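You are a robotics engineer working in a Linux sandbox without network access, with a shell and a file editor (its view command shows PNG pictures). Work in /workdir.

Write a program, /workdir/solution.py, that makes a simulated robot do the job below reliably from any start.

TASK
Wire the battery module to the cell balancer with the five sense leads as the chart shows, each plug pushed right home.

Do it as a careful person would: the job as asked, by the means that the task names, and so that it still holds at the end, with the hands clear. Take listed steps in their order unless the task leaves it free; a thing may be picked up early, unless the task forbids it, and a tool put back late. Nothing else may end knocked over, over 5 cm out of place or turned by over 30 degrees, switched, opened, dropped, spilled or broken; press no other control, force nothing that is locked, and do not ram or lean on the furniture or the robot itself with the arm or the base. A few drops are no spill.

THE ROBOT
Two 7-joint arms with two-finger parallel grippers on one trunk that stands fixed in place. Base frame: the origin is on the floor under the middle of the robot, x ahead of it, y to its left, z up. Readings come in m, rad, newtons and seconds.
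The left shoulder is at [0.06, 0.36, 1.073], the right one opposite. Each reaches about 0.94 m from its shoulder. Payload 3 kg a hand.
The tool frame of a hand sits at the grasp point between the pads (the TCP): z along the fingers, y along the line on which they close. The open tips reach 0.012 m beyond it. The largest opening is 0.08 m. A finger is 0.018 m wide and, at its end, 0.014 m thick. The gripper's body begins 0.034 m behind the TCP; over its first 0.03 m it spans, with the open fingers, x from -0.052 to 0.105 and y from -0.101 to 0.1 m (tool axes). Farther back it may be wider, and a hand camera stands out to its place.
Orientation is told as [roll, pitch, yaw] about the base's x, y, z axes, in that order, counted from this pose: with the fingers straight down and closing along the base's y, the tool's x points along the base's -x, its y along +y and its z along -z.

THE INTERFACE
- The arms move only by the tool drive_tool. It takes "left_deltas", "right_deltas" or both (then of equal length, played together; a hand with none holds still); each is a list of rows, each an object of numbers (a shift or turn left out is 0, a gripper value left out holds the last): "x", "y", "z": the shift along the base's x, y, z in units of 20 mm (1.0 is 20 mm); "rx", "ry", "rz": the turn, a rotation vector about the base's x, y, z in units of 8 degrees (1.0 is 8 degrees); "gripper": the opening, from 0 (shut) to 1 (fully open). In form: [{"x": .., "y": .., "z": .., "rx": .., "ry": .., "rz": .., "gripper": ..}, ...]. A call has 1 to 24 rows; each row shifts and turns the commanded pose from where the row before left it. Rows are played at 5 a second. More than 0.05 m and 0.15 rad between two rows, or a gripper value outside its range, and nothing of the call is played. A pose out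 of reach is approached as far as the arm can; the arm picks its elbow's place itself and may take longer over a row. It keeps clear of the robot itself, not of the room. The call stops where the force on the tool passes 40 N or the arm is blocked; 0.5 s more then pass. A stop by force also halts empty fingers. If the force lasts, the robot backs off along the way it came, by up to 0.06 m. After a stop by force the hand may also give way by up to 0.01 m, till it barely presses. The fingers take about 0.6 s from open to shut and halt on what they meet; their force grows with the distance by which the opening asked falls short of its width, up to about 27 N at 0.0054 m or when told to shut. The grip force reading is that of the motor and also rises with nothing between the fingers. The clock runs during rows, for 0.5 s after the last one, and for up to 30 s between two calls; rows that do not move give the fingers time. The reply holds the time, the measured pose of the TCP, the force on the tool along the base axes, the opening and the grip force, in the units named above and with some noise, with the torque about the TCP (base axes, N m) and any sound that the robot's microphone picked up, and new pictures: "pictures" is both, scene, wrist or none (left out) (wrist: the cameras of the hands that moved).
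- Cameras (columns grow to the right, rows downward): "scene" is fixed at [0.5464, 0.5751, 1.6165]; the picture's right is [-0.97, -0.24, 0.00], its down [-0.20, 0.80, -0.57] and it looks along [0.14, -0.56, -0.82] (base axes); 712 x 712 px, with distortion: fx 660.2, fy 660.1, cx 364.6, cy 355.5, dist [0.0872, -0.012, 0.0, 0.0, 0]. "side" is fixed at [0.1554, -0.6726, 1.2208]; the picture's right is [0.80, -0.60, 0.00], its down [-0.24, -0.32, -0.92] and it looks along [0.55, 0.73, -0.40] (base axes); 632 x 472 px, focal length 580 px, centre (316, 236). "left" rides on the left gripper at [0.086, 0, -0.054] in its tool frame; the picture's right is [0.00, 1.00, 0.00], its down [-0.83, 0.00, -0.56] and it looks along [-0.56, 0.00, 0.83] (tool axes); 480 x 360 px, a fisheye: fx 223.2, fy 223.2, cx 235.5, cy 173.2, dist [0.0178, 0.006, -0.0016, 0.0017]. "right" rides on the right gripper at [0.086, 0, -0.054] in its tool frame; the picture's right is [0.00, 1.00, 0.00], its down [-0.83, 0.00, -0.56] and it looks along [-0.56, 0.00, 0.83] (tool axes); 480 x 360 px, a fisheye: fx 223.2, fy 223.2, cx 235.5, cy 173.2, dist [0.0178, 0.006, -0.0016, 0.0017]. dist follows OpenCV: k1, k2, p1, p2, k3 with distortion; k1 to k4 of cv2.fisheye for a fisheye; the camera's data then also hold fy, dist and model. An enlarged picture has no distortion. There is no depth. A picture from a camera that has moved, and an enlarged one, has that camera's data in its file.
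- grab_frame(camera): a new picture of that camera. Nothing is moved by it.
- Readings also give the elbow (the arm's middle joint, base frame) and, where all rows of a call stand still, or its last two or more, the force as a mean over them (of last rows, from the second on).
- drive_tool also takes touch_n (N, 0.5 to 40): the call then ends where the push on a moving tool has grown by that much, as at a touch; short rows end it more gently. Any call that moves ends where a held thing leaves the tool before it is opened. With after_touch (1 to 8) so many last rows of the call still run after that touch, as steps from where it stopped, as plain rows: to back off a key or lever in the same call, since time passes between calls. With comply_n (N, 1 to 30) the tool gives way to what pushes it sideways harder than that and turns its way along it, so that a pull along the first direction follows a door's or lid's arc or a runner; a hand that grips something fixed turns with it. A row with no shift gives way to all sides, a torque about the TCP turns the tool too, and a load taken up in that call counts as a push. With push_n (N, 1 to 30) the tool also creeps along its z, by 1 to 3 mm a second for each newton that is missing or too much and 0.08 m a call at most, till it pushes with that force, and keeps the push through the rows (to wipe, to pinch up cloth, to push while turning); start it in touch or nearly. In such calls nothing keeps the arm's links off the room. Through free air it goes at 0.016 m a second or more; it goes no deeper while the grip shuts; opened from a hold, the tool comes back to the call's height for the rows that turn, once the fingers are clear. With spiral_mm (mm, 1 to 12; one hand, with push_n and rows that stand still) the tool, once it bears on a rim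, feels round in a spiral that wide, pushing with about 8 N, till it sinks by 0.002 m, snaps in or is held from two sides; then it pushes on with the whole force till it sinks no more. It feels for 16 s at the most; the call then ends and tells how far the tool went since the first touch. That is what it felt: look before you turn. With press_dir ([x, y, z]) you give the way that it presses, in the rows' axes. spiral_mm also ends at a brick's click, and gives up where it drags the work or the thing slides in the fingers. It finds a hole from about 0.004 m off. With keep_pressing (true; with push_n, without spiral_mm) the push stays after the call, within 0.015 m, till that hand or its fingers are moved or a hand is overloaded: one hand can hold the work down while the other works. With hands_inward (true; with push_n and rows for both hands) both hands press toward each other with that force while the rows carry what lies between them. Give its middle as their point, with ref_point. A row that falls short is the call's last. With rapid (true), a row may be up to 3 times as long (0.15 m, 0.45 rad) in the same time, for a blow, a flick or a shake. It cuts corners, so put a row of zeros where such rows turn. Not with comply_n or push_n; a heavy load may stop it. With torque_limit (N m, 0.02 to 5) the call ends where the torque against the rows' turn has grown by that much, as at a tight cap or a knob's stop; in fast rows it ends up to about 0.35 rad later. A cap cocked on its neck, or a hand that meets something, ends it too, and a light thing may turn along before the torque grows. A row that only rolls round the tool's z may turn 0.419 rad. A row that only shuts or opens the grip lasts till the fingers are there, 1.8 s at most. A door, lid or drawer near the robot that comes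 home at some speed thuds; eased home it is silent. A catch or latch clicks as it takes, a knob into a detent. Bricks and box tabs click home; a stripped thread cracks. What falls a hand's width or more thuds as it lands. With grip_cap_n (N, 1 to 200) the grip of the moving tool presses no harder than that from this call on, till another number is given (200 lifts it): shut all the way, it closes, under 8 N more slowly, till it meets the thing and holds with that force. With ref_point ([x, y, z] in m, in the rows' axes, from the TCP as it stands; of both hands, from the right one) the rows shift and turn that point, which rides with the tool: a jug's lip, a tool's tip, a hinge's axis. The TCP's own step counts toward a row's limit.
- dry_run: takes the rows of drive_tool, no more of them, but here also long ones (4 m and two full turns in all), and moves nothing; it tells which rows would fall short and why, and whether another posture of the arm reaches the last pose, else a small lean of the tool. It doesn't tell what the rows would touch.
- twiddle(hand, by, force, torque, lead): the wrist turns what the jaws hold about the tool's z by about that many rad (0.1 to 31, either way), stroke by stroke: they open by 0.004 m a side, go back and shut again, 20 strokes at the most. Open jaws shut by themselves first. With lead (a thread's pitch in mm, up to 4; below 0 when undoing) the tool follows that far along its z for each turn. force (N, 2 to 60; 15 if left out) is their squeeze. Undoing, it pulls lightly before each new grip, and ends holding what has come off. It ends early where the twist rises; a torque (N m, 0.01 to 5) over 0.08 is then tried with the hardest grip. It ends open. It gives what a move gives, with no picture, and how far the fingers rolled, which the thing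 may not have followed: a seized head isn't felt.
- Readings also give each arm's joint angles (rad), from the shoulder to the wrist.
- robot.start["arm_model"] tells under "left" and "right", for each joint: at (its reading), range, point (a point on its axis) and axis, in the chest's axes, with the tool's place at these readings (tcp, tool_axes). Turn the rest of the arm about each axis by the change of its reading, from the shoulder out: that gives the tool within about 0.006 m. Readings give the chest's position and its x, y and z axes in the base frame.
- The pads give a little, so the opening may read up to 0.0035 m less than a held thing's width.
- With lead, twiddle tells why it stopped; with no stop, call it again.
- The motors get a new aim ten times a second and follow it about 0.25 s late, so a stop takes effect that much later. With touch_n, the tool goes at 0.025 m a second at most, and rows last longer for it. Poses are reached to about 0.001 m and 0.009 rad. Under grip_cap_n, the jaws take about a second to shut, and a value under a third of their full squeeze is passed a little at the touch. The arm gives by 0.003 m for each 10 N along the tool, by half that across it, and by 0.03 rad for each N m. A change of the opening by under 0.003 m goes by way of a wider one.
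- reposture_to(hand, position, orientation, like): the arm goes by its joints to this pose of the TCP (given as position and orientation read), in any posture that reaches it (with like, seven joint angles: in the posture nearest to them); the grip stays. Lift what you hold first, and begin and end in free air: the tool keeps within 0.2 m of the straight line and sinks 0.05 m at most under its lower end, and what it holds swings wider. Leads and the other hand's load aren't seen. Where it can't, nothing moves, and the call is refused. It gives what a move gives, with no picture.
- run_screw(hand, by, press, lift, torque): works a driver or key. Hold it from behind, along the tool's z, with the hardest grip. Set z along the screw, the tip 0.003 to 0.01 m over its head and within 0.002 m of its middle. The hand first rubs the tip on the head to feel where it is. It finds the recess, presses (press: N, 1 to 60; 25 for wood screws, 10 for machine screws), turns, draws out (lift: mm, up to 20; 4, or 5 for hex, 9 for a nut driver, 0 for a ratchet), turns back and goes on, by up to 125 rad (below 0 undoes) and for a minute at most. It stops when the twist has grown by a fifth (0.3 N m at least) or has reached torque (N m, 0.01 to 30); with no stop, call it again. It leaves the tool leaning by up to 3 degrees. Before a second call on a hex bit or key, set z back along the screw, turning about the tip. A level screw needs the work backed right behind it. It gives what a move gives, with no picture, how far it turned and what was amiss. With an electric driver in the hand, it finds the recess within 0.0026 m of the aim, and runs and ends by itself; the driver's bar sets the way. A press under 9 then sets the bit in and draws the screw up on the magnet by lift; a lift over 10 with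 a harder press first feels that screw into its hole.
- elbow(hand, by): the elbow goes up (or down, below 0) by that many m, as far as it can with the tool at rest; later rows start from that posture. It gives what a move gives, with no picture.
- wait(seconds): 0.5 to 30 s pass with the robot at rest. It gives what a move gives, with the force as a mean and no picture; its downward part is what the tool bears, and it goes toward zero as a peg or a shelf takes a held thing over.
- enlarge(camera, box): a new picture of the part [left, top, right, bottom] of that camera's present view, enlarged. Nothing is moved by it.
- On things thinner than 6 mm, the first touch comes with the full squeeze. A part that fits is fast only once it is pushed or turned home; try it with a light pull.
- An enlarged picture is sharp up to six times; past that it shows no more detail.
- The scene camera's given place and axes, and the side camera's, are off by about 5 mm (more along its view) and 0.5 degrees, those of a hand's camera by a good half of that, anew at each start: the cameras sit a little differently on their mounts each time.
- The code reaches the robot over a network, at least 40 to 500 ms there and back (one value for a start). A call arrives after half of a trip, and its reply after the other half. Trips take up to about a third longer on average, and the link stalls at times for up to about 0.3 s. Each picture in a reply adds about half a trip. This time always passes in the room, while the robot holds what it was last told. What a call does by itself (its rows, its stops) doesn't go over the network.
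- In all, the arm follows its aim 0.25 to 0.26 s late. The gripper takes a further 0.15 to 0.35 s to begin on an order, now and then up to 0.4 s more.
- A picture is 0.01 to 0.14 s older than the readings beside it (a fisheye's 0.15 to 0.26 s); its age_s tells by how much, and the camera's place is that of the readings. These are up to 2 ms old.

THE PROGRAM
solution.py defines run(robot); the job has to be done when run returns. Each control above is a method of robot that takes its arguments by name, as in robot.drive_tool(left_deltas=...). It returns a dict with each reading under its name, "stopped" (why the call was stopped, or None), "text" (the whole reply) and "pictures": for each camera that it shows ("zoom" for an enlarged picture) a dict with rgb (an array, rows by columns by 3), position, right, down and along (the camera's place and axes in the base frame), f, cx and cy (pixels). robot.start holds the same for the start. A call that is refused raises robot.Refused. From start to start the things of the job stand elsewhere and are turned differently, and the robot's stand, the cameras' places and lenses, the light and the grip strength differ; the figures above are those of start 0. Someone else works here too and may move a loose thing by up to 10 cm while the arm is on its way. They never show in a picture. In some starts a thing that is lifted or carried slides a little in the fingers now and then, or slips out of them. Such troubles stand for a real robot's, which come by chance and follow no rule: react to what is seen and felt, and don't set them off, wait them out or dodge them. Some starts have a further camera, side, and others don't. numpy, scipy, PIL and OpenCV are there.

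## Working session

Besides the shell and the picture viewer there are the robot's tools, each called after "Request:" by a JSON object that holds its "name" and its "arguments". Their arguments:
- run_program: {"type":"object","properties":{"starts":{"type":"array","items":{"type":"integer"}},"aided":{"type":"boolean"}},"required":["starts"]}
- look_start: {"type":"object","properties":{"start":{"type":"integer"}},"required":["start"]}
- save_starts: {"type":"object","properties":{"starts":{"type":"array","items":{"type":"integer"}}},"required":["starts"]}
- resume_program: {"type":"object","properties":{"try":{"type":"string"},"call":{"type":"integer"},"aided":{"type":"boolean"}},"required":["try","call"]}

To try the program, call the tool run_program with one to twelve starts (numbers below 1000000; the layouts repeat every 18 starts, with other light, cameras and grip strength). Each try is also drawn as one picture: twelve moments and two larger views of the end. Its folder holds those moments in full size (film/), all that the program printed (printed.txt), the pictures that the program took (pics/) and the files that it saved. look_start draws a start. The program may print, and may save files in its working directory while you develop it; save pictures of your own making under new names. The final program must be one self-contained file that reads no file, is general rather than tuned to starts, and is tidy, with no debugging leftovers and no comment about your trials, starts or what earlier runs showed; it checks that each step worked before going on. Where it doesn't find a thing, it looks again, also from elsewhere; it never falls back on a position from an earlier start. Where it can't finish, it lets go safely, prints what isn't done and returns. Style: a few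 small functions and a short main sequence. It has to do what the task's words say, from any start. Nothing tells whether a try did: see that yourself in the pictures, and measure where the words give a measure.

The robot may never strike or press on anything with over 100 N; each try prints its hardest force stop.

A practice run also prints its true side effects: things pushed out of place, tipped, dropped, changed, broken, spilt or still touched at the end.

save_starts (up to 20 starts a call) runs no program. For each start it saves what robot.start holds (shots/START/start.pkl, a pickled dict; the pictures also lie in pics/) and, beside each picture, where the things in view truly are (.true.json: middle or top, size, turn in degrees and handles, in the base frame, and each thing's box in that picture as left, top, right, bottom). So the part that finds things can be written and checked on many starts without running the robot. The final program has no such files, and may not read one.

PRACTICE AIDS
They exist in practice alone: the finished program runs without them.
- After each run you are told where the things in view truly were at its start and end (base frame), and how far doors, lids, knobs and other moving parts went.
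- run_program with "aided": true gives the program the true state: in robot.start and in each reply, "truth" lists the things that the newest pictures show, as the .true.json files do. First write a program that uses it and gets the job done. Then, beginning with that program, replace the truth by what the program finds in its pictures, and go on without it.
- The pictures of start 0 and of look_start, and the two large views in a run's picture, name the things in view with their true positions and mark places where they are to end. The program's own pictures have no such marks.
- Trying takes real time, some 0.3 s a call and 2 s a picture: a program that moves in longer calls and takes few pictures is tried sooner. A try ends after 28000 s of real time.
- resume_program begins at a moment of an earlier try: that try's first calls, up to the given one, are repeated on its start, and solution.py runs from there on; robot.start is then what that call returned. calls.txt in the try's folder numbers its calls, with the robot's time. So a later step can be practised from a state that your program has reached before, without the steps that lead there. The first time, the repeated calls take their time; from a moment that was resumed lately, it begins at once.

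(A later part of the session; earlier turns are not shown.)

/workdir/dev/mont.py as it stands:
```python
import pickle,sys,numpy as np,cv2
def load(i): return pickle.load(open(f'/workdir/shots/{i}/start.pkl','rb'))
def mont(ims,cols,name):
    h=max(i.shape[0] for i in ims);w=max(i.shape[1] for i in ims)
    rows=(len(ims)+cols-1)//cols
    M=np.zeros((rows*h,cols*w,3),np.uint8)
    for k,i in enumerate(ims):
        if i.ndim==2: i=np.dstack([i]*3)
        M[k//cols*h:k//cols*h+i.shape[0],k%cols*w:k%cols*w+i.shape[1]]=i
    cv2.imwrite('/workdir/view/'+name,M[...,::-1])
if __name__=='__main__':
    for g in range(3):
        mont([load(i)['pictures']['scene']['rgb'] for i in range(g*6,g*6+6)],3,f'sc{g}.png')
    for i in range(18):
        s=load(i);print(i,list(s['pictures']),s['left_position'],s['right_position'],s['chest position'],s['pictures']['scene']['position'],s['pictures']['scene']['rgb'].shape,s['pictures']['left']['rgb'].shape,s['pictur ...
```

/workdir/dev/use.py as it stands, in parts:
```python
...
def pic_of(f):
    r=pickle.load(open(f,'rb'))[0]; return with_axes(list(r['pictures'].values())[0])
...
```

```bash
cd /workdir && cat src/d_plan.py src/e_act.py
```

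```text
# ---------------------------------------------------------------- what is known of the bench

@dataclass
class Bench:
    """Each hand measures the panels that it serves, for each arm has small errors of its own."""
    panels: dict = field(default_factory=dict)      # (hand, device): Panel
    chart: list = field(default_factory=list)       # the colour for each socket number
    home: set = field(default_factory=set)          # (device, number) of the plugs that are in
    loose: list = field(default_factory=list)
    views: list = field(default_factory=list)
    failures: Counter = field(default_factory=Counter)

    def panel(self, device, hand=None):
        return self.panels.get((hand, device)) or self.panels[SERVED_BY[device], device]

    def top(self, hand):
        return self.panel(SERVES[hand]).centre[2] - SOCKET_HEIGHT

    @property
    def front(self):
        """The x of the panels' faces."""
        return min(self.panel(device).sockets[:, 0].min() for device in SHAPES)

    def solids(self, columns=False):
        """The devices and the plugs that are in; as columns, these also fill the room under them."""
        panels = {device: self.panel(device) for device in SHAPES}
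        return ([Solid(panels[d].centre, panels[d].yaw, *box) for d in SHAPES for box in SHAPES[d]]
                + [Solid(panels[d].socket(n), panels[d].yaw, (-0.043, -0.007, -0.05 if columns else -0.007),
                         (0, 0.007, 0.007)) for d, n in self.home])

    def bare(self, points):
        """How far each point is seen to be bare mat (0 to 1)."""
        return np.max([sample(pic, pic['maps']['mat'], points) for pic in self.views], 0)


# ---------------------------------------------------------------- planning

@dataclass
class Grasp:
    """A hand's place at a plug, and how far the hand is turned from the plug once it has shut."""
    hand: str
    place: np.ndarray
    opening: float
    turn: float
    style: tuple


@lru_cache
def hand_points(opening):
    """Points on the fingers and on the rest of the hand, in the tool's axes."""
    def skin(low, high, step):
        grid = np.stack(np.meshgrid(*(np.linspace(a, b, int((b - a) / step) + 2) for a, b in zip(low, high))), -1)
        return grid[((grid == low) | (grid == high)).any(-1)]

    finger = np.vstack([skin((-0.009, 0, -0.006), (0.009, 0.014, 0.012), 0.004),
                        skin((-0.01, 0, -0.034), (0.01, 0.024, -0.006), 0.008)]) + [0, opening / 2, 0]
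    return np.vstack([finger, finger * [1, -1, 1], *(skin(*box, 0.012) for box in HAND_BOXES)])


def clearance(place, opening, solids):
    points = place[:3] + hand_points(opening) @ (frame(*place[3:]) @ DOWN).T
    return min((solid.distance(points).min() for solid in solids), default=1.0)


def in_reach(hand, place, spare=0.01):
    """Whether the arm gets there without being stretched straight or winding its wrist to the stop."""
    fingers = frame(*place[3:]) @ -UP
    arm = place[:3] - 0.21 * fingers - SHOULDER * [1, SIDE[hand], 1]
    along = arm @ fingers
    stretch = np.hypot(np.linalg.norm(arm - along * fingers) - 0.088, along)
    return stretch < 0.72 - spare and -135 < SIDE[hand] * place[3] < 125


def socket_place(panel, number, gap):
    """The hand's place with the plug held as usual and its body this far from the panel."""
    tcp = panel.socket(number) - (gap + BODY[0] / 2 + BEHIND) * heading(panel.yaw)
    return np.array([*tcp + (grasp_height(TILT) - BODY[2] / 2) * UP, panel.yaw, TILT])


def grasp_height(tilt):
    """The TCP's height over the bench when the fingertips leave their gap."""
    return TIP_GAP + np.array([0.012, 0.009]) @ abs(heading(tilt)[:2])


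def grasps(bench, plug, hand, styles):
    """The ways, of those styles (twist, tilt, shift), in which the hand can come down on the plug."""
    fixed = bench.solids(columns=True)
    others = [Solid(other.centre, other.yaw, (-0.026, -0.006, -0.05), (0.024, 0.006, 0.007))
              for other in bench.loose if 0.011 < np.linalg.norm(other.centre - plug.centre) < 0.15]
    for style in styles:
        twist, tilt, shift = style
        turn = 180 * round(twist / 180)
        level, askew, _ = abs(heading(twist - turn))
        opening = round(min((0.012 + 0.024 * askew) / level + 0.01, 0.066), 3)
        yaw = plug.yaw + twist
        x, y, _ = plug.at([shift, 0, 0]) + np.tan(np.radians(tilt)) * 0.01 * (heading(plug.yaw + turn) - heading(yaw))
        place = np.array([x, y, bench.top(hand) + grasp_height(tilt), wrap(yaw), tilt])
        if (in_reach(hand, place) and clearance(place, opening, fixed) > 0.004
                and clearance(place, opening, others) > 0):
            yield Grasp(hand, place, opening, turn, style)


def direct_grasp(bench, plug, device, number):
    """A grasp from which the plug can go straight into its socket, or None."""
    hands = [hand for hand in (SERVED_BY[device], OTHER[SERVED_BY[device]]) if (hand, device) in bench.panels
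             and in_reach(hand, socket_place(bench.panel(device), number, 0), 0.025)]
    return next((grasp for hand in hands for grasp in grasps(bench, plug, hand, PLUGGING)), None)


def any_grasp(bench, plug):
    """A grasp that is good for carrying, or None."""
    hands = sorted(HANDS, key=lambda hand: -SIDE[hand] * plug.centre[1])
    return next((grasp for hand in hands for grasp in grasps(bench, plug, hand, CARRYING)), None)


def open_ends(bench):
    """The loose plug meant for each empty socket, as far as it has been seen."""
    ends = {}
    for number, colour in enumerate(bench.chart):
        plugs = sorted([plug for plug in bench.loose if plug.colour == colour][:2], key=lambda plug: -plug.centre[1])
        empty = [(device, number) for device in SHAPES if (device, number) not in bench.home]
        if len(plugs) == 1 and len(empty) == 2 and plugs[0].yaw < 0:
            empty.reverse()
        ends.update(zip(empty, plugs))
    return ends


def free_spot(bench, grasp, socket, anchor):
    """A bare place to lay the held plug, outside its socket and within the lead's length of the anchor."""
    device, number = socket
    hand, side, wish = grasp.hand, SIDE[SERVED_BY[device]], bench.panel(device).socket(number)
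    patch = np.stack(np.mgrid[-0.04:0.031:0.005, -0.03:0.031:0.004, 0:1], -1).reshape(-1, 3) * [1, 1, 0]
    weight = np.exp(-(patch[:, 0] / 0.025) ** 2 - (patch[:, 1] / 0.015) ** 2)
    spots = []
    for out, aside, yaw in product(np.arange(0.12, 0.25, 0.008), np.arange(-0.1, 0.3, 0.02), (75, 55)):
        plug = Plug('', np.array([bench.front - out, wish[1] + side * aside, bench.top(hand)]), side * yaw)
        place = np.array([*plug.at([grasp.style[2], 0, grasp.place[2] - bench.top(hand)]),
                          wrap(plug.yaw + grasp.turn), grasp.place[4]])
        clutter = 1 - np.average(bench.bare(plug.at(patch)), weights=weight)
        off_bench = 1 - bench.bare(plug.centre - [0.035, 0, 0] + patch * [0.1, 2, 0]).max()
        crowding = sum(max(0, 0.06 - np.linalg.norm(other.centre - plug.centre)) for other in bench.loose)
        tension = max(0, np.linalg.norm(plug.centre - anchor) - (LEAD - 0.04))
        if in_reach(hand, place):
            spots.append((4 * clutter + 5 * off_bench + 30 * crowding + 20 * tension + 3 * abs(aside - 0.12)
                          + 2 * abs(out - 0.15), place))
    if not spots:
        raise Trouble('there is no place to lay the plug')
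    return min(spots, key=lambda spot: spot[0])[1]


def haul_route(bench, grasp, far):
    """Places, high over the bench, that draw the far plug away from the devices; and where it then lies."""
    side, goal = np.sign(grasp.place[1] - far.centre[1]), min(bench.front - 0.11, far.centre[0] - 0.04)
    for span in np.arange(0.22, 0.45, 0.03):
        end, x = far.centre[:2].copy(), goal - 0.12
        tcp = np.array([x, end[1] + side * np.sqrt(max(span ** 2 - (end[0] - x) ** 2, 0))])
        route = [tcp.copy()]
        while end[0] > goal:
            tcp[1] += side * 0.005
            end = tcp + (end - tcp) * min(1, span / np.linalg.norm(end - tcp))
        height = bench.top(grasp.hand) + np.sqrt((LEAD - 0.02) ** 2 - span ** 2)
        route = [np.array([*at, height, wrap(side * 70 + grasp.turn), min(grasp.place[4], 0)]) for at in route + [tcp]]
        if all(in_reach(grasp.hand, place, 0.025) for place in route):
            return route, np.array([*end, far.centre[2]])
    raise Trouble('the lead cannot be drawn out')
# ---------------------------------------------------------------- moving about

def raised(place, by):
    return place + [0, 0, by, 0, 0]


def travel(rig, bench, hand, goal, **options):
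    """Go to a place by way of the free lane before the devices, the other hand making room."""
    lane, height = bench.front - 0.13, bench.top(hand) + 0.11
    start, end = rig.place(hand), np.array(goal)
    start[2], end[2] = max(start[2], height), max(end[2], height)
    route = [start, np.r_[min(start[0], lane), start[1:]], np.r_[min(end[0], lane), end[1:]], end, goal]
    aside = rig.place(OTHER[hand])
    if SIDE[hand] * (goal[1] - aside[1]) < 0.3:
        rig.go(OTHER[hand], [min(aside[0], lane - 0.05), goal[1] - SIDE[hand] * 0.36, *aside[2:]])
    rig.go(hand, *route, **options)


def lookout(bench, hand):
    x, y, z = bench.panel(SERVES[hand]).centre
    return np.array([x - 0.18, y + SIDE[hand] * 0.1, z + 0.14, 0, 10])


def survey(rig, bench):
    """Both hands look over their halves of the bench for loose plugs."""
    for hand in HANDS:
        if np.linalg.norm(rig.place(hand)[:3] - lookout(bench, hand)[:3]) > 0.01:
            travel(rig, bench, hand, lookout(bench, hand), rest=1)
    bench.views, bench.loose, sightings = [rig.look(hand) for hand in HANDS], [], []
    for hand, pic in zip(HANDS, bench.views):
        middle = np.array([bench.front - 0.06, pic['position'][1], bench.top(hand)])
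        sightings += [(np.linalg.norm(plug.centre - pic['position']), plug)
                      for plug in find_plugs(pic, middle, (0.44, 0.7), bench.solids())]
    for _, plug in sorted(sightings, key=lambda sighting: sighting[0]):
        if all(other.colour != plug.colour or np.linalg.norm(other.centre - plug.centre) > 0.03
               for other in bench.loose):
            bench.loose.append(plug)


# ---------------------------------------------------------------- measuring the devices

def measure_panel(rig, bench, devices):
    """Each hand named views its device from three sides, which also tells how its camera is mounted."""
    pics = {hand: [] for hand in devices}
    for back, out, up, yaw, tilt in (0.1, 0.07, 0.095, -35, 18), (0.1, -0.035, 0.095, 25, 18), (0.09, 0.03, 0.19, 0, -3):
        rig.move({hand: [[*bench.panel(device).centre + [-back, SIDE[hand] * out, up], SIDE[hand] * yaw, tilt]]
                  for hand, device in devices.items()}, rest=2)
        for hand, device in devices.items():
            rig.error[hand] = np.zeros(6)
            pics[hand].append(rig.look(hand, bench.panel(device).sockets, 0.025))
    for hand, device in devices.items():
        bench.panels[hand, device], rig.error[hand], mismatch = fit_panel(pics[hand], device, bench.panel(device))
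        NOTE(hand, device, bench.panels[hand, device], rig.error[hand] * 1e3, mismatch)


def locate_devices(rig, bench):
    for x, y in (0.59, 0.12), (0.55, 0.25), (0.55, -0.02):
        rig.move({hand: [[x, y + SIDE[hand] * 0.2, 0.93, 0, 10]] for hand in HANDS}, rest=1, opening=OPENING)
        bench.panels = {(hand, SERVES[hand]): find_panel(rig.look(hand), SERVES[hand]) for hand in HANDS}
        if all(bench.panels.values()):
            break
    else:
        raise Trouble('the sockets were not found')
    measure_panel(rig, bench, SERVES)
    if not in_reach('right', socket_place(bench.panel('balancer'), 0, 0), 0.03):
        rig.go('right', lookout(bench, 'right') - [0, 0.2, 0, 0, 0])
        measure_panel(rig, bench, {'left': 'balancer'})


def look_at_chart(rig, bench):
    x, y, z = bench.panel('balancer').centre
    for aside, up in (-0.03, 0.3), (-0.15, 0.34), (0.06, 0.38):
        travel(rig, bench, 'right', np.array([x - 0.16, y + aside, z + up, 0, 35]), rest=1)
        bench.chart = read_chart(rig.look('right', [x + 0.26, y, z + 0.11], 0.3))
        if bench.chart:
            return
    raise Trouble('the chart could not be read')


# ---------------------------------------------------------------- handling plugs

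def check_held(rig, hand):
    if not 0.008 < rig.width(hand) < 0.0155:
        raise Trouble('the plug is not in the fingers as it should be')


def settle(rig, hand, place):
    """Close what is left of the way to a place."""
    for _ in range(3):
        miss = rig.place(hand) - place
        if np.linalg.norm(miss[:3]) > 0.001 or max(abs(miss[3:])) > 1:
            rig.go(hand, place)


def pick(rig, bench, plug, grasp, styles):
    """Look at the plug once more from close by, take it and lift it. Returns the grasp as made."""
    hand = grasp.hand
    travel(rig, bench, hand, raised(grasp.place, 0.07), opening=grasp.opening, rest=1)
    middle = np.array([*plug.centre[:2], bench.top(hand)])
    seen = find_plugs(rig.look(hand, plug.centre, 0.055), middle, (0.12, 0.12), bench.solids(), [plug.colour])
    NOTE('close', plug, seen)
    if not seen or np.linalg.norm(seen[0].centre - plug.centre) > 0.02 or abs(wrap(seen[0].yaw - plug.yaw)) > 25:
        raise Trouble('the plug is no longer where it was')
    bench.loose = [other for other in bench.loose if other is not plug]
    grasp = next(grasps(bench, seen[0], hand, [grasp.style, *styles]), None)
    if grasp is None:
        raise Trouble('there is no room for the hand at the plug')
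    rig.go(hand, raised(grasp.place, 0.06), raised(grasp.place, 0.018), opening=grasp.opening)
    settle(rig, hand, raised(grasp.place, 0.018))
    rig.move({hand: [grasp.place]}, touch_n=6)
    if rig.place(hand)[2] > grasp.place[2] + 0.004:
        raise Trouble('something lies under the fingers')
    rig.grip(hand, 0)
    check_held(rig, hand)
    rig.go(hand, raised(grasp.place, 0.05))
    check_held(rig, hand)
    return grasp


def lay_down(rig, bench, hand, place):
    travel(rig, bench, hand, raised(place, 0.03))
    check_held(rig, hand)
    rig.move({hand: [raised(place, 0.001)]}, touch_n=4)
    let_go(rig, hand)


def let_go(rig, hand):
    rig.grip(hand, OPENING)
    rig.go(hand, raised(rig.place(hand), 0.05))


def shift(rig, bench, socket, plug, grasp, far, haul):
    """Move a plug to a free spot; with haul, first draw the lead's far plug away from the devices."""
    grasp, anchor = pick(rig, bench, plug, grasp, CARRYING), far.centre
    if haul:
        route, anchor = haul_route(bench, grasp, far)
        NOTE('haul', route, anchor)
        travel(rig, bench, grasp.hand, route[0])
        rig.go(grasp.hand, route[1], step=0.025)
        PEEK(rig, OTHER[grasp.hand])
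        bench.loose = [other for other in bench.loose if other is not far] + [Plug(far.colour, anchor, far.yaw)]
    lay_down(rig, bench, grasp.hand, free_spot(bench, grasp, socket, anchor))


def plug_in(rig, bench, socket, plug, grasp):
    hand, (device, number) = grasp.hand, socket
    panel = bench.panel(device, hand)
    pick(rig, bench, plug, grasp, PLUGGING)
    PEEK(rig, hand, True)
    travel(rig, bench, hand, socket_place(panel, number, 0.05), rest=1)
    check_held(rig, hand)
    PEEK(rig, hand, True)
    rig.go(hand, socket_place(panel, number, PIN + 0.006))
    settle(rig, hand, socket_place(panel, number, PIN + 0.006))
    rig.heard.clear()
    rig.drive({hand: [{}, {}]}, push_n=18, spiral_mm=5, press_dir=heading(panel.yaw).tolist())
    NOTE('depth', (rig.place(hand) - socket_place(panel, number, 0)) * [1e3, 1e3, 1e3, 1, 1])
    if not any('snap' in line for line in rig.heard):
        PEEK(rig, hand, True)
        rig.go(hand, socket_place(panel, number, 0.05))
        lay_down(rig, bench, hand, free_spot(bench, grasp, socket, panel.socket(number)))
        raise Trouble('the plug did not go home')
    bench.home.add(socket)
    let_go(rig, hand)


# ---------------------------------------------------------------- the job

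def next_step(bench):
    """What to do now, as (socket, action, arguments), or None. Hemmed-in plugs are freed first."""
    ends = open_ends(bench)
    direct = {socket: direct_grasp(bench, plug, *socket) for socket, plug in ends.items()}
    steps = []
    for socket, plug in ends.items():
        device, number = socket
        mate, side = (SERVES[OTHER[SERVED_BY[device]]], number), SIDE[SERVED_BY[device]]
        far = ends.get(mate) or Plug(plug.colour, bench.panel(mate[0]).socket(number), 0)
        if direct[socket]:
            y = bench.panel(device).socket(number)[1]
            covers = sum(s[0] == device and s != socket and side * (p.centre[1] - y) < 0.04 for s, p in ends.items())
            steps.append((3 + side + 0.3 * covers - 0.01 * side * number, socket, plug_in, (plug, direct[socket])))
            continue
        own, other = any_grasp(bench, plug), mate in ends and any_grasp(bench, far)
        if own:
            steps.append((plug.centre[0], socket, shift, (plug, own, far, mate in ends and not direct[mate])))
        elif other:
            steps.append((plug.centre[0] + 0.001, mate, shift, (far, other, plug, True)))
    NOTE('ends', *(f'{s[0][0]}{s[1]}({1e3 * (bench.front - p.centre[0]):.0f},{1e3 * (p.centre[1] - bench.panel(s[0]).socket(s[1])[1]):.0f},{p.yaw:.0f}){direct[s].style[0] if direct[s] else "X"}' for s, p in ends.items()))
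    steps = [step for step in steps if bench.failures[step[1]] < 4]
    return min(steps, key=lambda step: step[0] + 0.5 * bench.failures[step[1]])[1:] if steps else None


def wire_up(rig, bench):
    for _ in range(24):
        survey(rig, bench)
        step = next_step(bench)
        if step is None:
            return
        socket, action, arguments = step
        NOTE('STEP', socket, action.__name__, arguments[1].hand, arguments[1].style, arguments[3:])
        try:
            action(rig, bench, socket, *arguments)
        except Trouble as trouble:
            NOTE('TROUBLE', trouble)
            bench.failures[socket] += 1
            let_go(rig, arguments[1].hand)


def run(robot):
    rig, bench = Rig(robot), Bench()
    locate_devices(rig, bench)
    look_at_chart(rig, bench)
    wire_up(rig, bench)
    print(len(bench.home), dict(bench.failures))
```

```bash
cd /workdir && cat dev/devwrap.py dev/tail.py dev/use.py dev/held.py dev/sv.py; nproc; free -g
```

```text
import pickle, time
class Spy:
    """Development only: logs every call and keeps the pictures."""
    def __init__(s, robot):
        s._r = robot; s.start = robot.start; s.Refused = robot.Refused; s.n = 0; s.tag = ''; s.truth = None; s.last = robot.start
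        s.log = open('log.txt', 'w')
    def note(s, *a):
        s.log.write(' '.join(str(x) for x in a) + '\n'); s.log.flush()
    def __getattr__(s, name):
        f = getattr(s._r, name)
        def call(**kw):
            r = f(**kw); s.n += 1
            if 'left_position' in r: s.last = r
            if r.get('pictures'): s.truth = r.get('truth')
            if r.get('pictures'):
                pickle.dump((r, s.last), open(f'p{s.n:03d}.pkl', 'wb')); s.note(s.n, name, kw.get('camera'), kw.get('box'))
            elif 'left_position' in r:
                hs = [h for h in HANDS if h + '_deltas' in kw] or HANDS
                extra = [l for l in r['text'].split('\n') if not l.startswith(('left', 'right', 'chest', 'time_s'))]
                for h in hs:
                    o = np.degrees(r[h + '_orientation']).round(1)
                    s.note(s.n, r['time_s'], name[:5], h[0], len(kw.get(h + '_deltas', [])), r[h + '_position'], o.tolist(), 'F', r[h + '_contact_force'], 'w', r[h + '_gripper_width'], 'q', np.round(r[h + '_joint angles'], 1).tolist(), *extra)
            else: s.note(s.n, name, r['text'].replace('\n', ' | '))
            return r
        return call
np.set_printoptions(precision=4, suppress=True, linewidth=200)
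_run = run
def NOTE(*a): SPY.note('#', *a)
def PEEK(rig, hand, held=False):
    if held:
        p, axes = rig.pose(hand); rig.look(hand, p + axes @ [0, 0, 0.01], 0.035)
    else: rig.look(hand)
    t = SPY.truth
    if t: SPY.note('# truth', [(x['name'][:3], x['centre'], x['yaw'], x.get('tilt')) for x in t if 'plug' in x['name'] and (not held or np.linalg.norm(x['centre'] - rig.pose(hand)[0]) < 0.03)])
def run(robot):
    global SPY
    SPY = Spy(robot)
    _run(SPY)
import sys,glob,json,pickle,time,os
sys.path.insert(0,'/workdir/dev')
from mont import mont
for f in sorted(glob.glob('/workdir/src/*.py')): exec(compile(open(f).read(),f,'exec'))
np.set_printoptions(precision=3,suppress=True,linewidth=200)
def pic_of(f):
    r=pickle.load(open(f,'rb'))[0]; return with_axes(list(r['pictures'].values())[0])
def truth(n):
    T={}
    for f in glob.glob(f'/workdir/shots/{n%18}/pics/*.true.json'):
        for t in json.load(open(f))['things']:
            if 'plug' in t['name']: T[(t['name'].split()[0],tuple(t['centre']))]=t
    return T
from use import *
import ast
def held(d):
    L=open(d+'/log.txt').read().split('\n'); out=[]
    for l,m in zip(L,L[1:]):
        if ' enlarge ' in l and m.startswith('# truth'):
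            n=int(l.split()[0]); r,last=pickle.load(open(f'{d}/p{n:03d}.pkl','rb')); out.append((n,l.split()[2],with_axes(r['pictures']['zoom']),last,ast.literal_eval(m[8:])))
    return out
if __name__=='__main__':
    ims=[]
    for d,ns in (('010_start45',(44,46,84,86)),('010_start52',None)):
        H=held('/workdir/runs/'+d); print([(h[0],h[4][0][0] if h[4] else None) for h in H])
        for n,h,p,last,t in H:
            if ns is None and len(ims)>=20: break
            if ns and n not in ns: continue
            im=cv2.resize(p['rgb'],(384,384)); cv2.putText(im,f'{n} {t[0][3] if t else ""}',(5,20),0,0.7,(255,255,0),2); ims.append(im)
    mont(ims,5,'a.png')
"""sv.py run out first last : surveys side by side, turned so that the robot is at the bottom"""
import sys,pickle,re,cv2,numpy as np
sys.path.insert(0,'/workdir/dev')
from mont import mont
d='/workdir/runs/'+sys.argv[1]; L=open(d+'/log.txt').read().split('\n')
ns=[int(l.split()[0]) for l,m in zip(L,L[1:]) if 'grab_frame left' in l and 'grab_frame right' in m][1:]
ims=[]
for n in ns[int(sys.argv[2]):int(sys.argv[3])]:
    a=[list(pickle.load(open(f'{d}/p{k:03d}.pkl','rb'))[0]['pictures'].values())[0]['rgb'][20:240][::-1,::-1] for k in (n,n+1)]
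    im=np.ascontiguousarray(np.hstack(a)); cv2.putText(im,str(n),(5,20),0,0.7,(255,255,0),2); ims.append(im)
mont(ims,2,'a.png'); print(ns)
2
               total        used        free      shared  buff/cache   available
Mem:               3           0           3           0           0           3
Swap:              0           0           0
```

View /workdir/start0/pics/000_scene.png

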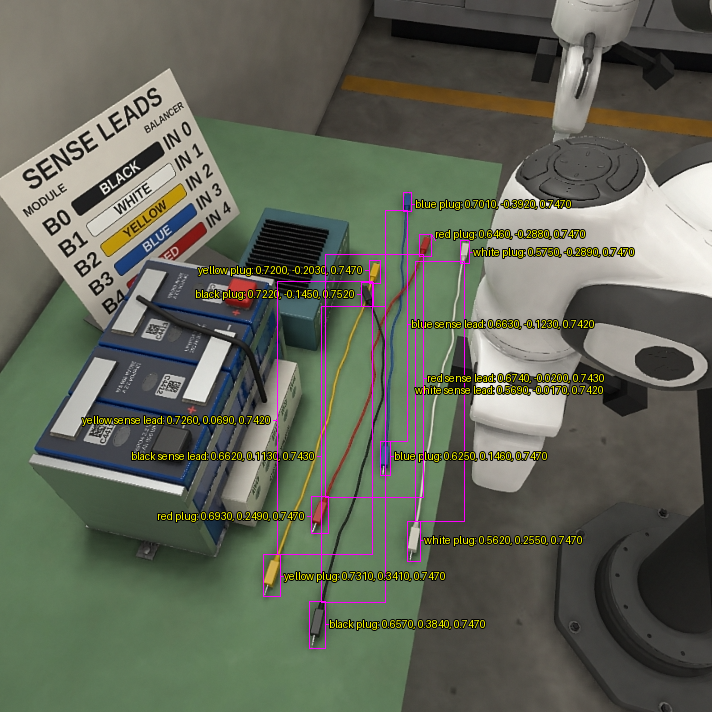

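```bash
cd /workdir && ls runs/010_start45 | head -30; ls runs/010_start45/film; cat dev/mont.py dev/show.py dev/t6.py dev/t4.py; grep -n '^#' runs/010_start52/log.txt | cut -c1-260 | head -150
```

```text
calls.txt
film
film.png
log.txt
p002.pkl
p003.pkl
p005.pkl
p006.pkl
p008.pkl
p009.pkl
p011.pkl
p012.pkl
p014.pkl
p017.pkl
p018.pkl
p020.pkl
p029.pkl
p036.pkl
p037.pkl
p039.pkl
p044.pkl
p046.pkl
p054.pkl
p055.pkl
p057.pkl
p064.pkl
p066.pkl
p075.pkl
p076.pkl
p078.pkl
00_0s.png
01_16s.png
02_42s.png
03_63s.png
04_84s.png
05_112s.png
06_141s.png
07_182s.png
08_217s.png
09_255s.png
10_326s.png
11_378s.png
import pickle,sys,numpy as np,cv2
def load(i): return pickle.load(open(f'/workdir/shots/{i}/start.pkl','rb'))
def mont(ims,cols,name):
    h=max(i.shape[0] for i in ims);w=max(i.shape[1] for i in ims)
    rows=(len(ims)+cols-1)//cols
    M=np.zeros((rows*h,cols*w,3),np.uint8)
    for k,i in enumerate(ims):
        if i.ndim==2: i=np.dstack([i]*3)
        M[k//cols*h:k//cols*h+i.shape[0],k%cols*w:k%cols*w+i.shape[1]]=i
    cv2.imwrite('/workdir/view/'+name,M[...,::-1])
if __name__=='__main__':
    for g in range(3):
        mont([load(i)['pictures']['scene']['rgb'] for i in range(g*6,g*6+6)],3,f'sc{g}.png')
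    for i in range(18):
        s=load(i);print(i,list(s['pictures']),s['left_position'],s['right_position'],s['chest position'],s['pictures']['scene']['position'],s['pictures']['scene']['rgb'].shape,s['pictures']['left']['rgb'].shape,s['pictures']['left']['f'],s['pictures']['left'].get('model'))
import sys,pickle,glob
sys.path.insert(0,'/workdir/dev')
from mont import mont
ims=[]
for f in sys.argv[3:]:
    r=pickle.load(open(f,'rb'))[0]
    ims+= [p['rgb'] for p in r['pictures'].values()]
mont(ims,int(sys.argv[2]),sys.argv[1])
from use import *
NOTE=print
YM=pickle.load(open('ym.pkl','rb'))
for n in range(18):
    ym=YM[n]; b=Bench(chart=list(COLOURS))
    b.panels={('left','module'):Panel(np.array([.773,ym,.79]),0),('right','balancer'):Panel(np.array([.773,ym-.3,.79]),0)}
    if not in_reach('right', socket_place(b.panel('balancer'), 0, 0), 0.03): b.panels['left','balancer']=b.panel('balancer')
    for (c,p),t in truth(n).items():
        L=p[1]>ym-0.1; yaw=wrap(t['yaw']-90) if L else wrap(t['yaw']+90)
        b.loose.append(Plug(c,np.array(p)-0.002*heading(yaw),yaw))
    t0=time.time(); e=open_ends(b); out=[]
    for s,p in e.items():
        g=direct_grasp(b,p,*s)
        if not g:
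            g=any_grasp(b,p); out.append(f'{s[0][0]}{s[1]}:{(g.hand[0],g.style) if g else None}')
        elif g.hand!=SERVED_BY[s[0]]: out.append(f'{s[0][0]}{s[1]} by {g.hand}')
    print(n,round(ym,3),len(b.panels),*out,round(time.time()-t0,1))
from use import *
for d in sorted(glob.glob('/workdir/runs/00[89]_start*')):
    s=int(d.split('start')[1]); cal=pickle.load(open(d+'/cal.pkl','rb'))
    P={'module':Panel(**cal[0]),'balancer':Panel(**cal[1])}
    solids=[Solid(P[k].centre,P[k].yaw,*b) for k in P for b in SHAPES[k]]
    t0=time.time(); print(s,read_chart(pic_of(d+'/p014.pkl')),round(time.time()-t0,2))
    T=truth(s)
    for h,n in (('left',16),('right',17)):
        pic=remounted(pic_of(d+f'/p{n:03d}.pkl'),cal[2][h]); pan=P['module' if h=='left' else 'balancer']
        t0=time.time()
        F=find_plugs(pic,np.array([pan.centre[0]-0.08,pic['position'][1],pan.centre[2]-0.05]),(0.36,0.6),solids)
        out=[]
        for p,m,t1,t2,sh in F:
            c=[(np.linalg.norm(np.array(k[1])[:2]-p.centre[:2]),k,t) for k,t in T.items() if k[0]==p.colour]
            dd,k,t=min(c,key=lambda a:a[0])
            if dd>0.02: out.append(f'FALSE {p.colour} {p.centre} {m:.2f} t{t1:.1f}/{t2:.1f}'); continue
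            L=k[1][1]==max(q[1][1][1] for q in c); yaw=wrap(t['yaw']-90) if L else wrap(t['yaw']+90)
            e=(p.centre-(np.array(k[1])-0.002*heading(yaw)))@frame(yaw)*1e3
            out.append(f'{p.colour[:3]}{"RL"[L]} {e[0]:.0f},{e[1]:.0f},{wrap(p.yaw-yaw):.0f}° {m:.2f} t{t1:.1f}/{t2:.1f}')
        print('  ',h[0],round(time.time()-t0,1),' | '.join(out))
17:# left module Panel(centre=array([0.7731, 0.1761, 0.7891]), yaw=np.float64(0.46375645046619085)) [-1.4763  1.3918 -3.2109 -1.459   0.3676 -3.8871] 0.10928504009487483
18:# right balancer Panel(centre=array([ 0.7723, -0.1266,  0.7883]), yaw=np.float64(-0.264039392620888)) [-1.9455 -0.7519 -2.0461 -9.6419 -7.7564  7.0088] 0.09396930118214186
25:# ends m0(126,-3,93)0 b0(121,-241,-88)0 m1(185,147,87)0 b1(210,-89,-92)0 m2(81,187,92)0 b2(59,-50,-87)X m3(132,214,86)0 b3(164,-23,-93)0 m4(64,178,92)X b4(81,-47,-95)X
26:# STEP ('balancer', 4) shift right (0, -20, 0.004) (True,)
29:# close Plug(colour='red', centre=array([ 0.6907, -0.254 ,  0.7452]), yaw=np.float64(-95.03034436755836), rise=np.float64(0.4283033785617473)) [Plug(colour='red', centre=array([ 0.6922, -0.2511,  0.7453]), yaw=np.float64(-94.45199748729998), rise=np.float64
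37:# haul [array([  0.5419,   0.1295,   1.215 , -70.    , -20.    ]), array([  0.5419,   0.0345,   1.215 , -70.    , -20.    ])] [0.6618 0.2189 0.746 ]
42:# truth [('bla', [0.648, 0.255, 0.747], -179.0, 90), ('bla', [0.653, -0.289, 0.747], -180.0, 90), ('whi', [0.588, 0.365, 0.747], 177.0, 90), ('whi', [0.562, -0.178, 0.747], 177.0, 90), ('yel', [0.692, 0.365, 0.747], -178.0, 90), ('yel', [0.715, -0.178, 0.74
51:# ends m0(126,-3,97)0 b0(121,-241,-88)0 m1(185,147,87)0 b1(210,-89,-92)0 m2(81,187,92)0 b2(58,-50,-87)X m3(132,214,86)0 b3(163,-23,-94)0 m4(100,128,38)-30 b4(188,-62,-76)0
52:# STEP ('module', 2) shift left (0, 18.0, -0.005) (True,)
55:# close Plug(colour='yellow', centre=array([0.6906, 0.3627, 0.746 ]), yaw=np.float64(91.8485162876039), rise=np.float64(-0.22436779227438797)) [Plug(colour='yellow', centre=array([0.6917, 0.3614, 0.7461]), yaw=np.float64(92.43411586451606), rise=np.float64(
60:# haul [array([ 0.5419, -0.0398,  1.2158, 70.    ,  0.    ]), array([ 0.5419,  0.0702,  1.2158, 70.    ,  0.    ])] [ 0.6606 -0.115   0.7452]
65:# truth [('bla', [0.648, 0.255, 0.747], -179.0, 90), ('bla', [0.653, -0.289, 0.747], -179.0, 90), ('whi', [0.588, 0.365, 0.747], 177.0, 90), ('whi', [0.562, -0.178, 0.747], 177.0, 90), ('yel', [0.543, 0.075, 1.203], 160.0, 73), ('yel', [0.645, -0.124, 0.76]
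74:# ends m0(126,-3,94)0 b0(122,-241,-88)0 m1(184,148,86)0 b1(210,-89,-93)0 m2(167,123,55)0 b2(137,8,-41)0 m3(132,214,87)0 b3(163,-23,-93)0 m4(90,28,-33)0 b4(195,-62,-74)0
75:# STEP ('balancer', 0) plug_in right (0, 18.0, -0.005) ()
78:# close Plug(colour='black', centre=array([ 0.6503, -0.2872,  0.7453]), yaw=np.float64(-88.02131777980384), rise=np.float64(-0.33452395227700893)) [Plug(colour='black', centre=array([ 0.6533, -0.2859,  0.7453]), yaw=np.float64(-89.28811364291307), rise=np.f
86:# truth [('bla', [0.653, -0.289, 0.797], -179.0, 90)]
89:# truth [('bla', [0.712, -0.047, 0.79], -91.0, 90)]
93:# depth [-0.6284  1.2763  0.7024  0.3394 -0.6387]
99:# ends m0(133,-33,91)0 m1(184,148,86)0 b1(210,-89,-92)0 m2(168,123,54)0 b2(140,22,-30)0 m3(132,214,86)0 b3(164,-22,-94)0 m4(90,29,-32)0 b4(196,-62,-74)0
100:# STEP ('balancer', 2) plug_in right (0, 18.0, -0.005) ()
103:# close Plug(colour='yellow', centre=array([ 0.6318, -0.1041,  0.7452]), yaw=np.float64(-29.690341396687472), rise=np.float64(-0.23336927729712892)) [Plug(colour='yellow', centre=array([ 0.631 , -0.1024,  0.7453]), yaw=np.float64(-30.45770276438111), rise=
110:# truth [('yel', [0.633, -0.104, 0.796], -120.0, 90)]
113:# truth [('yel', [0.71, -0.125, 0.791], -90.0, 90)]
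118:# depth [-0.5598  1.2755  0.4024 -0.3027 -0.6966]
124:# ends m0(132,-32,91)0 m1(184,148,86)0 b1(210,-89,-92)0 m2(170,120,55)0 m3(132,214,86)0 b3(163,-18,-95)0 m4(89,29,-32)0 b4(196,-62,-74)0
125:# STEP ('balancer', 1) plug_in right (0, 18.0, -0.005) ()
128:# close Plug(colour='white', centre=array([ 0.562 , -0.176 ,  0.7453]), yaw=np.float64(-92.1922097203643), rise=np.float64(-0.020395916071330615)) [Plug(colour='white', centre=array([ 0.5623, -0.1759,  0.7453]), yaw=np.float64(-93.02210042933537), rise=np.
135:# truth [('whi', [0.563, -0.181, 0.801], 177.0, 81)]
138:# truth [('whi', [0.71, -0.086, 0.796], -90.0, 82)]
141:# depth [-8.0441  1.6759 -1.9976  0.2683 -0.6894]
143:# truth [('whi', [0.754, -0.085, 0.793], -90.0, 84)]
149:# TROUBLE the plug did not go home
155:# ends m0(131,-33,92)0 m1(188,64,89)-45 b1(117,-142,-52)0 m2(168,117,70)-45 m3(132,214,86)0 m4(84,30,-17)0 b4(196,-64,-90)0
156:# STEP ('balancer', 4) plug_in right (0, 18.0, -0.005) ()
159:# close Plug(colour='red', centre=array([ 0.5762, -0.2704,  0.7453]), yaw=np.float64(-89.8356013137181), rise=np.float64(-0.20298613564478205)) [Plug(colour='red', centre=array([ 0.5778, -0.2671,  0.7453]), yaw=np.float64(-90.49416670420169), rise=np.float
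167:# truth [('red', [0.579, -0.271, 0.795], -46.0, 90)]
170:# truth [('red', [0.711, -0.208, 0.789], 40.0, 90)]
174:# depth [-1.6911  1.3746  1.5024 -0.0555 -1.2123]
180:# ends m0(131,-33,92)0 m1(188,65,89)-45 b1(108,-157,-72)30 m2(168,117,70)-45 m3(132,214,86)0 b3(163,-18,-95)0 m4(84,31,-17)0
181:# STEP ('balancer', 3) plug_in right (0, 18.0, -0.005) ()
184:# close Plug(colour='blue', centre=array([ 0.6088, -0.185 ,  0.7453]), yaw=np.float64(-95.20581743696027), rise=np.float64(-0.09153904176868992)) [Plug(colour='blue', centre=array([ 0.61  , -0.184 ,  0.7453]), yaw=np.float64(-95.01897227133968), rise=np.fl
192:# truth [('blu', [0.609, -0.186, 0.798], 176.0, 90)]
195:# truth [('blu', [0.71, -0.166, 0.788], -91.0, 90)]
199:# depth [-0.3754  1.2751  1.0024  0.1494 -0.9832]
205:# ends m0(138,-32,95)0 m1(188,64,88)-45 b1(105,-164,-75)X m2(168,117,70)X m3(136,149,79)0 m4(85,31,-17)0
206:# STEP ('balancer', 1) shift right (0, -20, 0.012) (False,)
209:# close Plug(colour='white', centre=array([ 0.6671, -0.2507,  0.7452]), yaw=np.float64(-75.06078659680136), rise=np.float64(-0.4289298240142318)) [Plug(colour='white', centre=array([ 0.6664, -0.2487,  0.7453]), yaw=np.float64(-78.2936143743294), rise=np.fl
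221:# ends m0(138,-32,95)0 m1(188,50,88)-30 b1(147,-136,-67)0 m2(167,112,75)X m3(138,139,79)X m4(84,32,-16)0
222:# STEP ('balancer', 1) plug_in right (0, 18.0, -0.005) ()
225:# close Plug(colour='white', centre=array([ 0.6251, -0.2226,  0.7452]), yaw=np.float64(-67.17047244598632), rise=np.float64(-0.6504448085388312)) [Plug(colour='white', centre=array([ 0.6226, -0.2227,  0.7452]), yaw=np.float64(-61.27274736901606), rise=np.f
232:# truth [('whi', [0.623, -0.225, 0.8], -152.0, 76)]
235:# truth [('whi', [0.708, -0.087, 0.792], -91.0, 77)]
239:# depth [-4.6441  1.1759  3.5024  0.4115 -1.3836]
241:# truth [('whi', [0.754, -0.085, 0.796], -90.0, 75)]
247:# TROUBLE the plug did not go home
253:# ends m0(138,-32,96)0 m1(188,46,89)-30 b1(196,-125,-59)0 m2(167,110,76)X m3(140,132,80)45 m4(84,32,-16)0
254:# STEP ('balancer', 1) plug_in right (0, 18.0, -0.005) ()
257:# close Plug(colour='white', centre=array([ 0.5762, -0.2118,  0.7453]), yaw=np.float64(-59.000981783400306), rise=np.float64(-0.3095490767689034)) []
258:# TROUBLE the plug is no longer where it was
264:# ends m0(138,-32,95)0 m1(187,46,88)-30 b1(196,-125,-59)0 m2(167,110,76)X m3(140,132,80)X m4(84,32,-16)0
265:# STEP ('balancer', 1) plug_in right (0, 18.0, -0.005) ()
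268:# close Plug(colour='white', centre=array([ 0.5761, -0.212 ,  0.7453]), yaw=np.float64(-59.073323746399325), rise=np.float64(-0.2999137779511215)) []
269:# TROUBLE the plug is no longer where it was
275:# ends m0(138,-32,95)0 m1(188,46,89)-30 b1(196,-125,-59)0 m2(167,110,76)X m3(140,132,81)X m4(84,32,-16)0
276:# STEP ('module', 4) plug_in left (0, 18.0, -0.005) ()
279:# close Plug(colour='red', centre=array([0.6883, 0.1279, 0.746 ]), yaw=np.float64(-15.919898989400053), rise=np.float64(-0.40869501236605715)) [Plug(colour='red', centre=array([0.6869, 0.1278, 0.7462]), yaw=np.float64(-15.597447241652048), rise=np.float64(
286:# truth [('red', [0.692, 0.127, 0.795], 88.0, 90)]
289:# truth [('red', [0.715, 0.098, 0.79], 104.0, 90)]
293:# depth [-4.1594 -1.392   1.2843 -0.4976 -0.8112]
299:# ends m0(138,-32,96)0 m1(188,45,89)-30 b1(196,-125,-60)0 m2(168,109,76)X m3(140,132,80)45
300:# STEP ('module', 3) plug_in left (45, 18.0, -0.005) ()
303:# close Plug(colour='blue', centre=array([0.6319, 0.2676, 0.7461]), yaw=np.float64(79.53573119653862), rise=np.float64(-0.34946385875113145)) [Plug(colour='blue', centre=array([0.632 , 0.2684, 0.7459]), yaw=np.float64(80.22291542328446), rise=np.float64(-0
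304:# TROUBLE there is no room for the hand at the plug
310:# ends m0(138,-32,96)0 m1(188,45,89)-30 b1(196,-125,-60)0 m2(167,109,76)X m3(140,131,80)45
311:# STEP ('module', 1) plug_in left (-30, 18.0, -0.005) ()
314:# close Plug(colour='white', centre=array([0.5843, 0.2615, 0.7461]), yaw=np.float64(88.82956581313636), rise=np.float64(-0.4020942461268351)) [Plug(colour='white', centre=array([0.5838, 0.2625, 0.746 ]), yaw=np.float64(90.29016051809253), rise=np.float64(-
321:# truth []
324:# truth []
327:# depth [ 7.7118  0.3119  1.0843 -0.3473 -0.0034]
329:# truth []
335:# TROUBLE the plug did not go home
341:# ends m0(138,-32,96)0 m1(187,50,70)-30 b1(191,-125,-74)0 m2(161,110,59)X m3(140,132,80)45
342:# STEP ('module', 3) plug_in left (45, 18.0, -0.005) ()
345:# close Plug(colour='blue', centre=array([0.6321, 0.268 , 0.7461]), yaw=np.float64(79.94897020759436), rise=np.float64(-0.3945303111550036)) [Plug(colour='blue', centre=array([0.6323, 0.2689, 0.7459]), yaw=np.float64(80.15499375682077), rise=np.float64(-0.
346:# TROUBLE there is no room for the hand at the plug
352:# ends m0(138,-32,95)0 m1(186,50,70)-30 b1(191,-125,-74)0 m2(161,110,59)X m3(140,132,80)X
353:# STEP ('module', 1) plug_in left (-30, 18.0, -0.005) ()
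356:# close Plug(colour='white', centre=array([0.5854, 0.2658, 0.7461]), yaw=np.float64(69.92152058357163), rise=np.float64(-0.531361550015858)) [Plug(colour='white', centre=array([0.5853, 0.2668, 0.746 ]), yaw=np.float64(70.72174492366707), rise=np.float64(-0
363:# truth [('whi', [0.586, 0.265, 0.796], 131.0, 89)]
366:# truth [('whi', [0.708, 0.216, 0.79], 91.0, 89)]
370:# depth [-1.6882 -1.0881  3.4843 -0.8886 -6.0252]
372:# truth [('whi', [0.755, 0.215, 0.793], 90.0, 83)]
378:# TROUBLE the plug did not go home
384:# ends m0(137,-32,93)0 m1(155,134,79)0 b1(148,-64,-80)0 m3(135,131,71)0
385:# STEP ('module', 0) plug_in left (0, 18.0, -0.005) ()
388:# close Plug(colour='black', centre=array([0.6353, 0.224 , 0.7461]), yaw=np.float64(93.38822831112753), rise=np.float64(0.06947195334494298)) []
389:# TROUBLE the plug is no longer where it was
395:# ends m0(137,-32,93)0 m1(155,134,80)0 b1(148,-63,-80)0 m2(105,91,7)0
396:# STEP ('module', 2) plug_in left (0, 18.0, -0.005) ()
399:# close Plug(colour='yellow', centre=array([0.6673, 0.2673, 0.746 ]), yaw=np.float64(7.267451006239213), rise=np.float64(-1.0699765984252372)) []
400:# TROUBLE the plug is no longer where it was
406:# ends m0(137,-32,92)0 m1(155,134,80)0 b1(148,-63,-81)0 m2(105,91,7)0
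407:# STEP ('module', 2) plug_in left (0, 18.0, -0.005) ()
410:# close Plug(colour='yellow', centre=array([0.667 , 0.2673, 0.746 ]), yaw=np.float64(7.057399866546035), rise=np.float64(-1.052346650676171)) []
411:# TROUBLE the plug is no longer where it was
417:# ends m0(137,-32,93)0 m1(156,134,80)0 b1(148,-63,-80)0 m2(105,91,7)0
418:# STEP ('module', 0) plug_in left (0, 18.0, -0.005) ()
421:# close Plug(colour='black', centre=array([0.6346, 0.2244, 0.7461]), yaw=np.float64(93.38677874379727), rise=np.float64(0.07477071548121601)) []
422:# TROUBLE the plug is no longer where it was
428:# ends m0(137,-32,93)0 m1(155,134,80)0 b1(148,-63,-80)0 m2(105,91,7)0
429:# STEP ('module', 2) plug_in left (0, 18.0, -0.005) ()
432:# close Plug(colour='yellow', centre=array([0.6672, 0.2672, 0.746 ]), yaw=np.float64(7.221077368898989), rise=np.float64(-1.0629579349268838)) []
433:# TROUBLE the plug is no longer where it was
439:# ends m0(137,-32,93)0 m1(156,134,80)0 b1(148,-63,-80)0 m2(105,91,7)0
440:# STEP ('module', 1) plug_in left (0, 18.0, -0.005) ()
443:# close Plug(colour='white', centre=array([0.616 , 0.3498, 0.7461]), yaw=np.float64(80.32428039445375), rise=np.float64(0.046532976473863445)) []
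444:# TROUBLE the plug is no longer where it was
450:# ends m0(137,-32,93)0 m1(155,134,80)0 b1(148,-63,-81)0 m2(104,91,8)0
451:# STEP ('module', 0) plug_in left (0, 18.0, -0.005) ()
454:# close Plug(colour='black', centre=array([0.6351, 0.224 , 0.7461]), yaw=np.float64(92.85948048232194), rise=np.float64(0.11363340605095691)) []
455:# TROUBLE the plug is no longer where it was
461:# ends m0(137,-32,93)0 m1(156,134,80)0 b1(148,-63,-80)0 m2(105,91,7)0
462:# STEP ('module', 2) plug_in left (0, 18.0, -0.005) ()
465:# close Plug(colour='yellow', centre=array([0.6668, 0.2672, 0.746 ]), yaw=np.float64(6.9885675559130505), rise=np.float64(-0.8894335718257476)) []
466:# TROUBLE the plug is no longer where it was
```

```bash
cd /workdir/dev && cat > t7.py <<'E'
from use import *
ims=[]
for n in (20,21,52,75,):
    pass
d='/workdir/runs/010_start52'
L=open(d+'/log.txt').read().split('\n')
for l,m in zip(L,L[1:]):
    if m.startswith('# close'):
        n=int(l.split()[0]); p=pic_of(f'{d}/p{n:03d}.pkl'); im=cv2.resize(p['rgb'],(320,320)); cv2.putText(im,f'{n} {"FAIL" if m.endswith("[]") else ""}',(5,20),0,0.7,(255,255,0),2); ims.append(im)
print(len(ims)); mont(ims[:24],6,'a.png')
E
python3 t7.py
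```

```text
24
```

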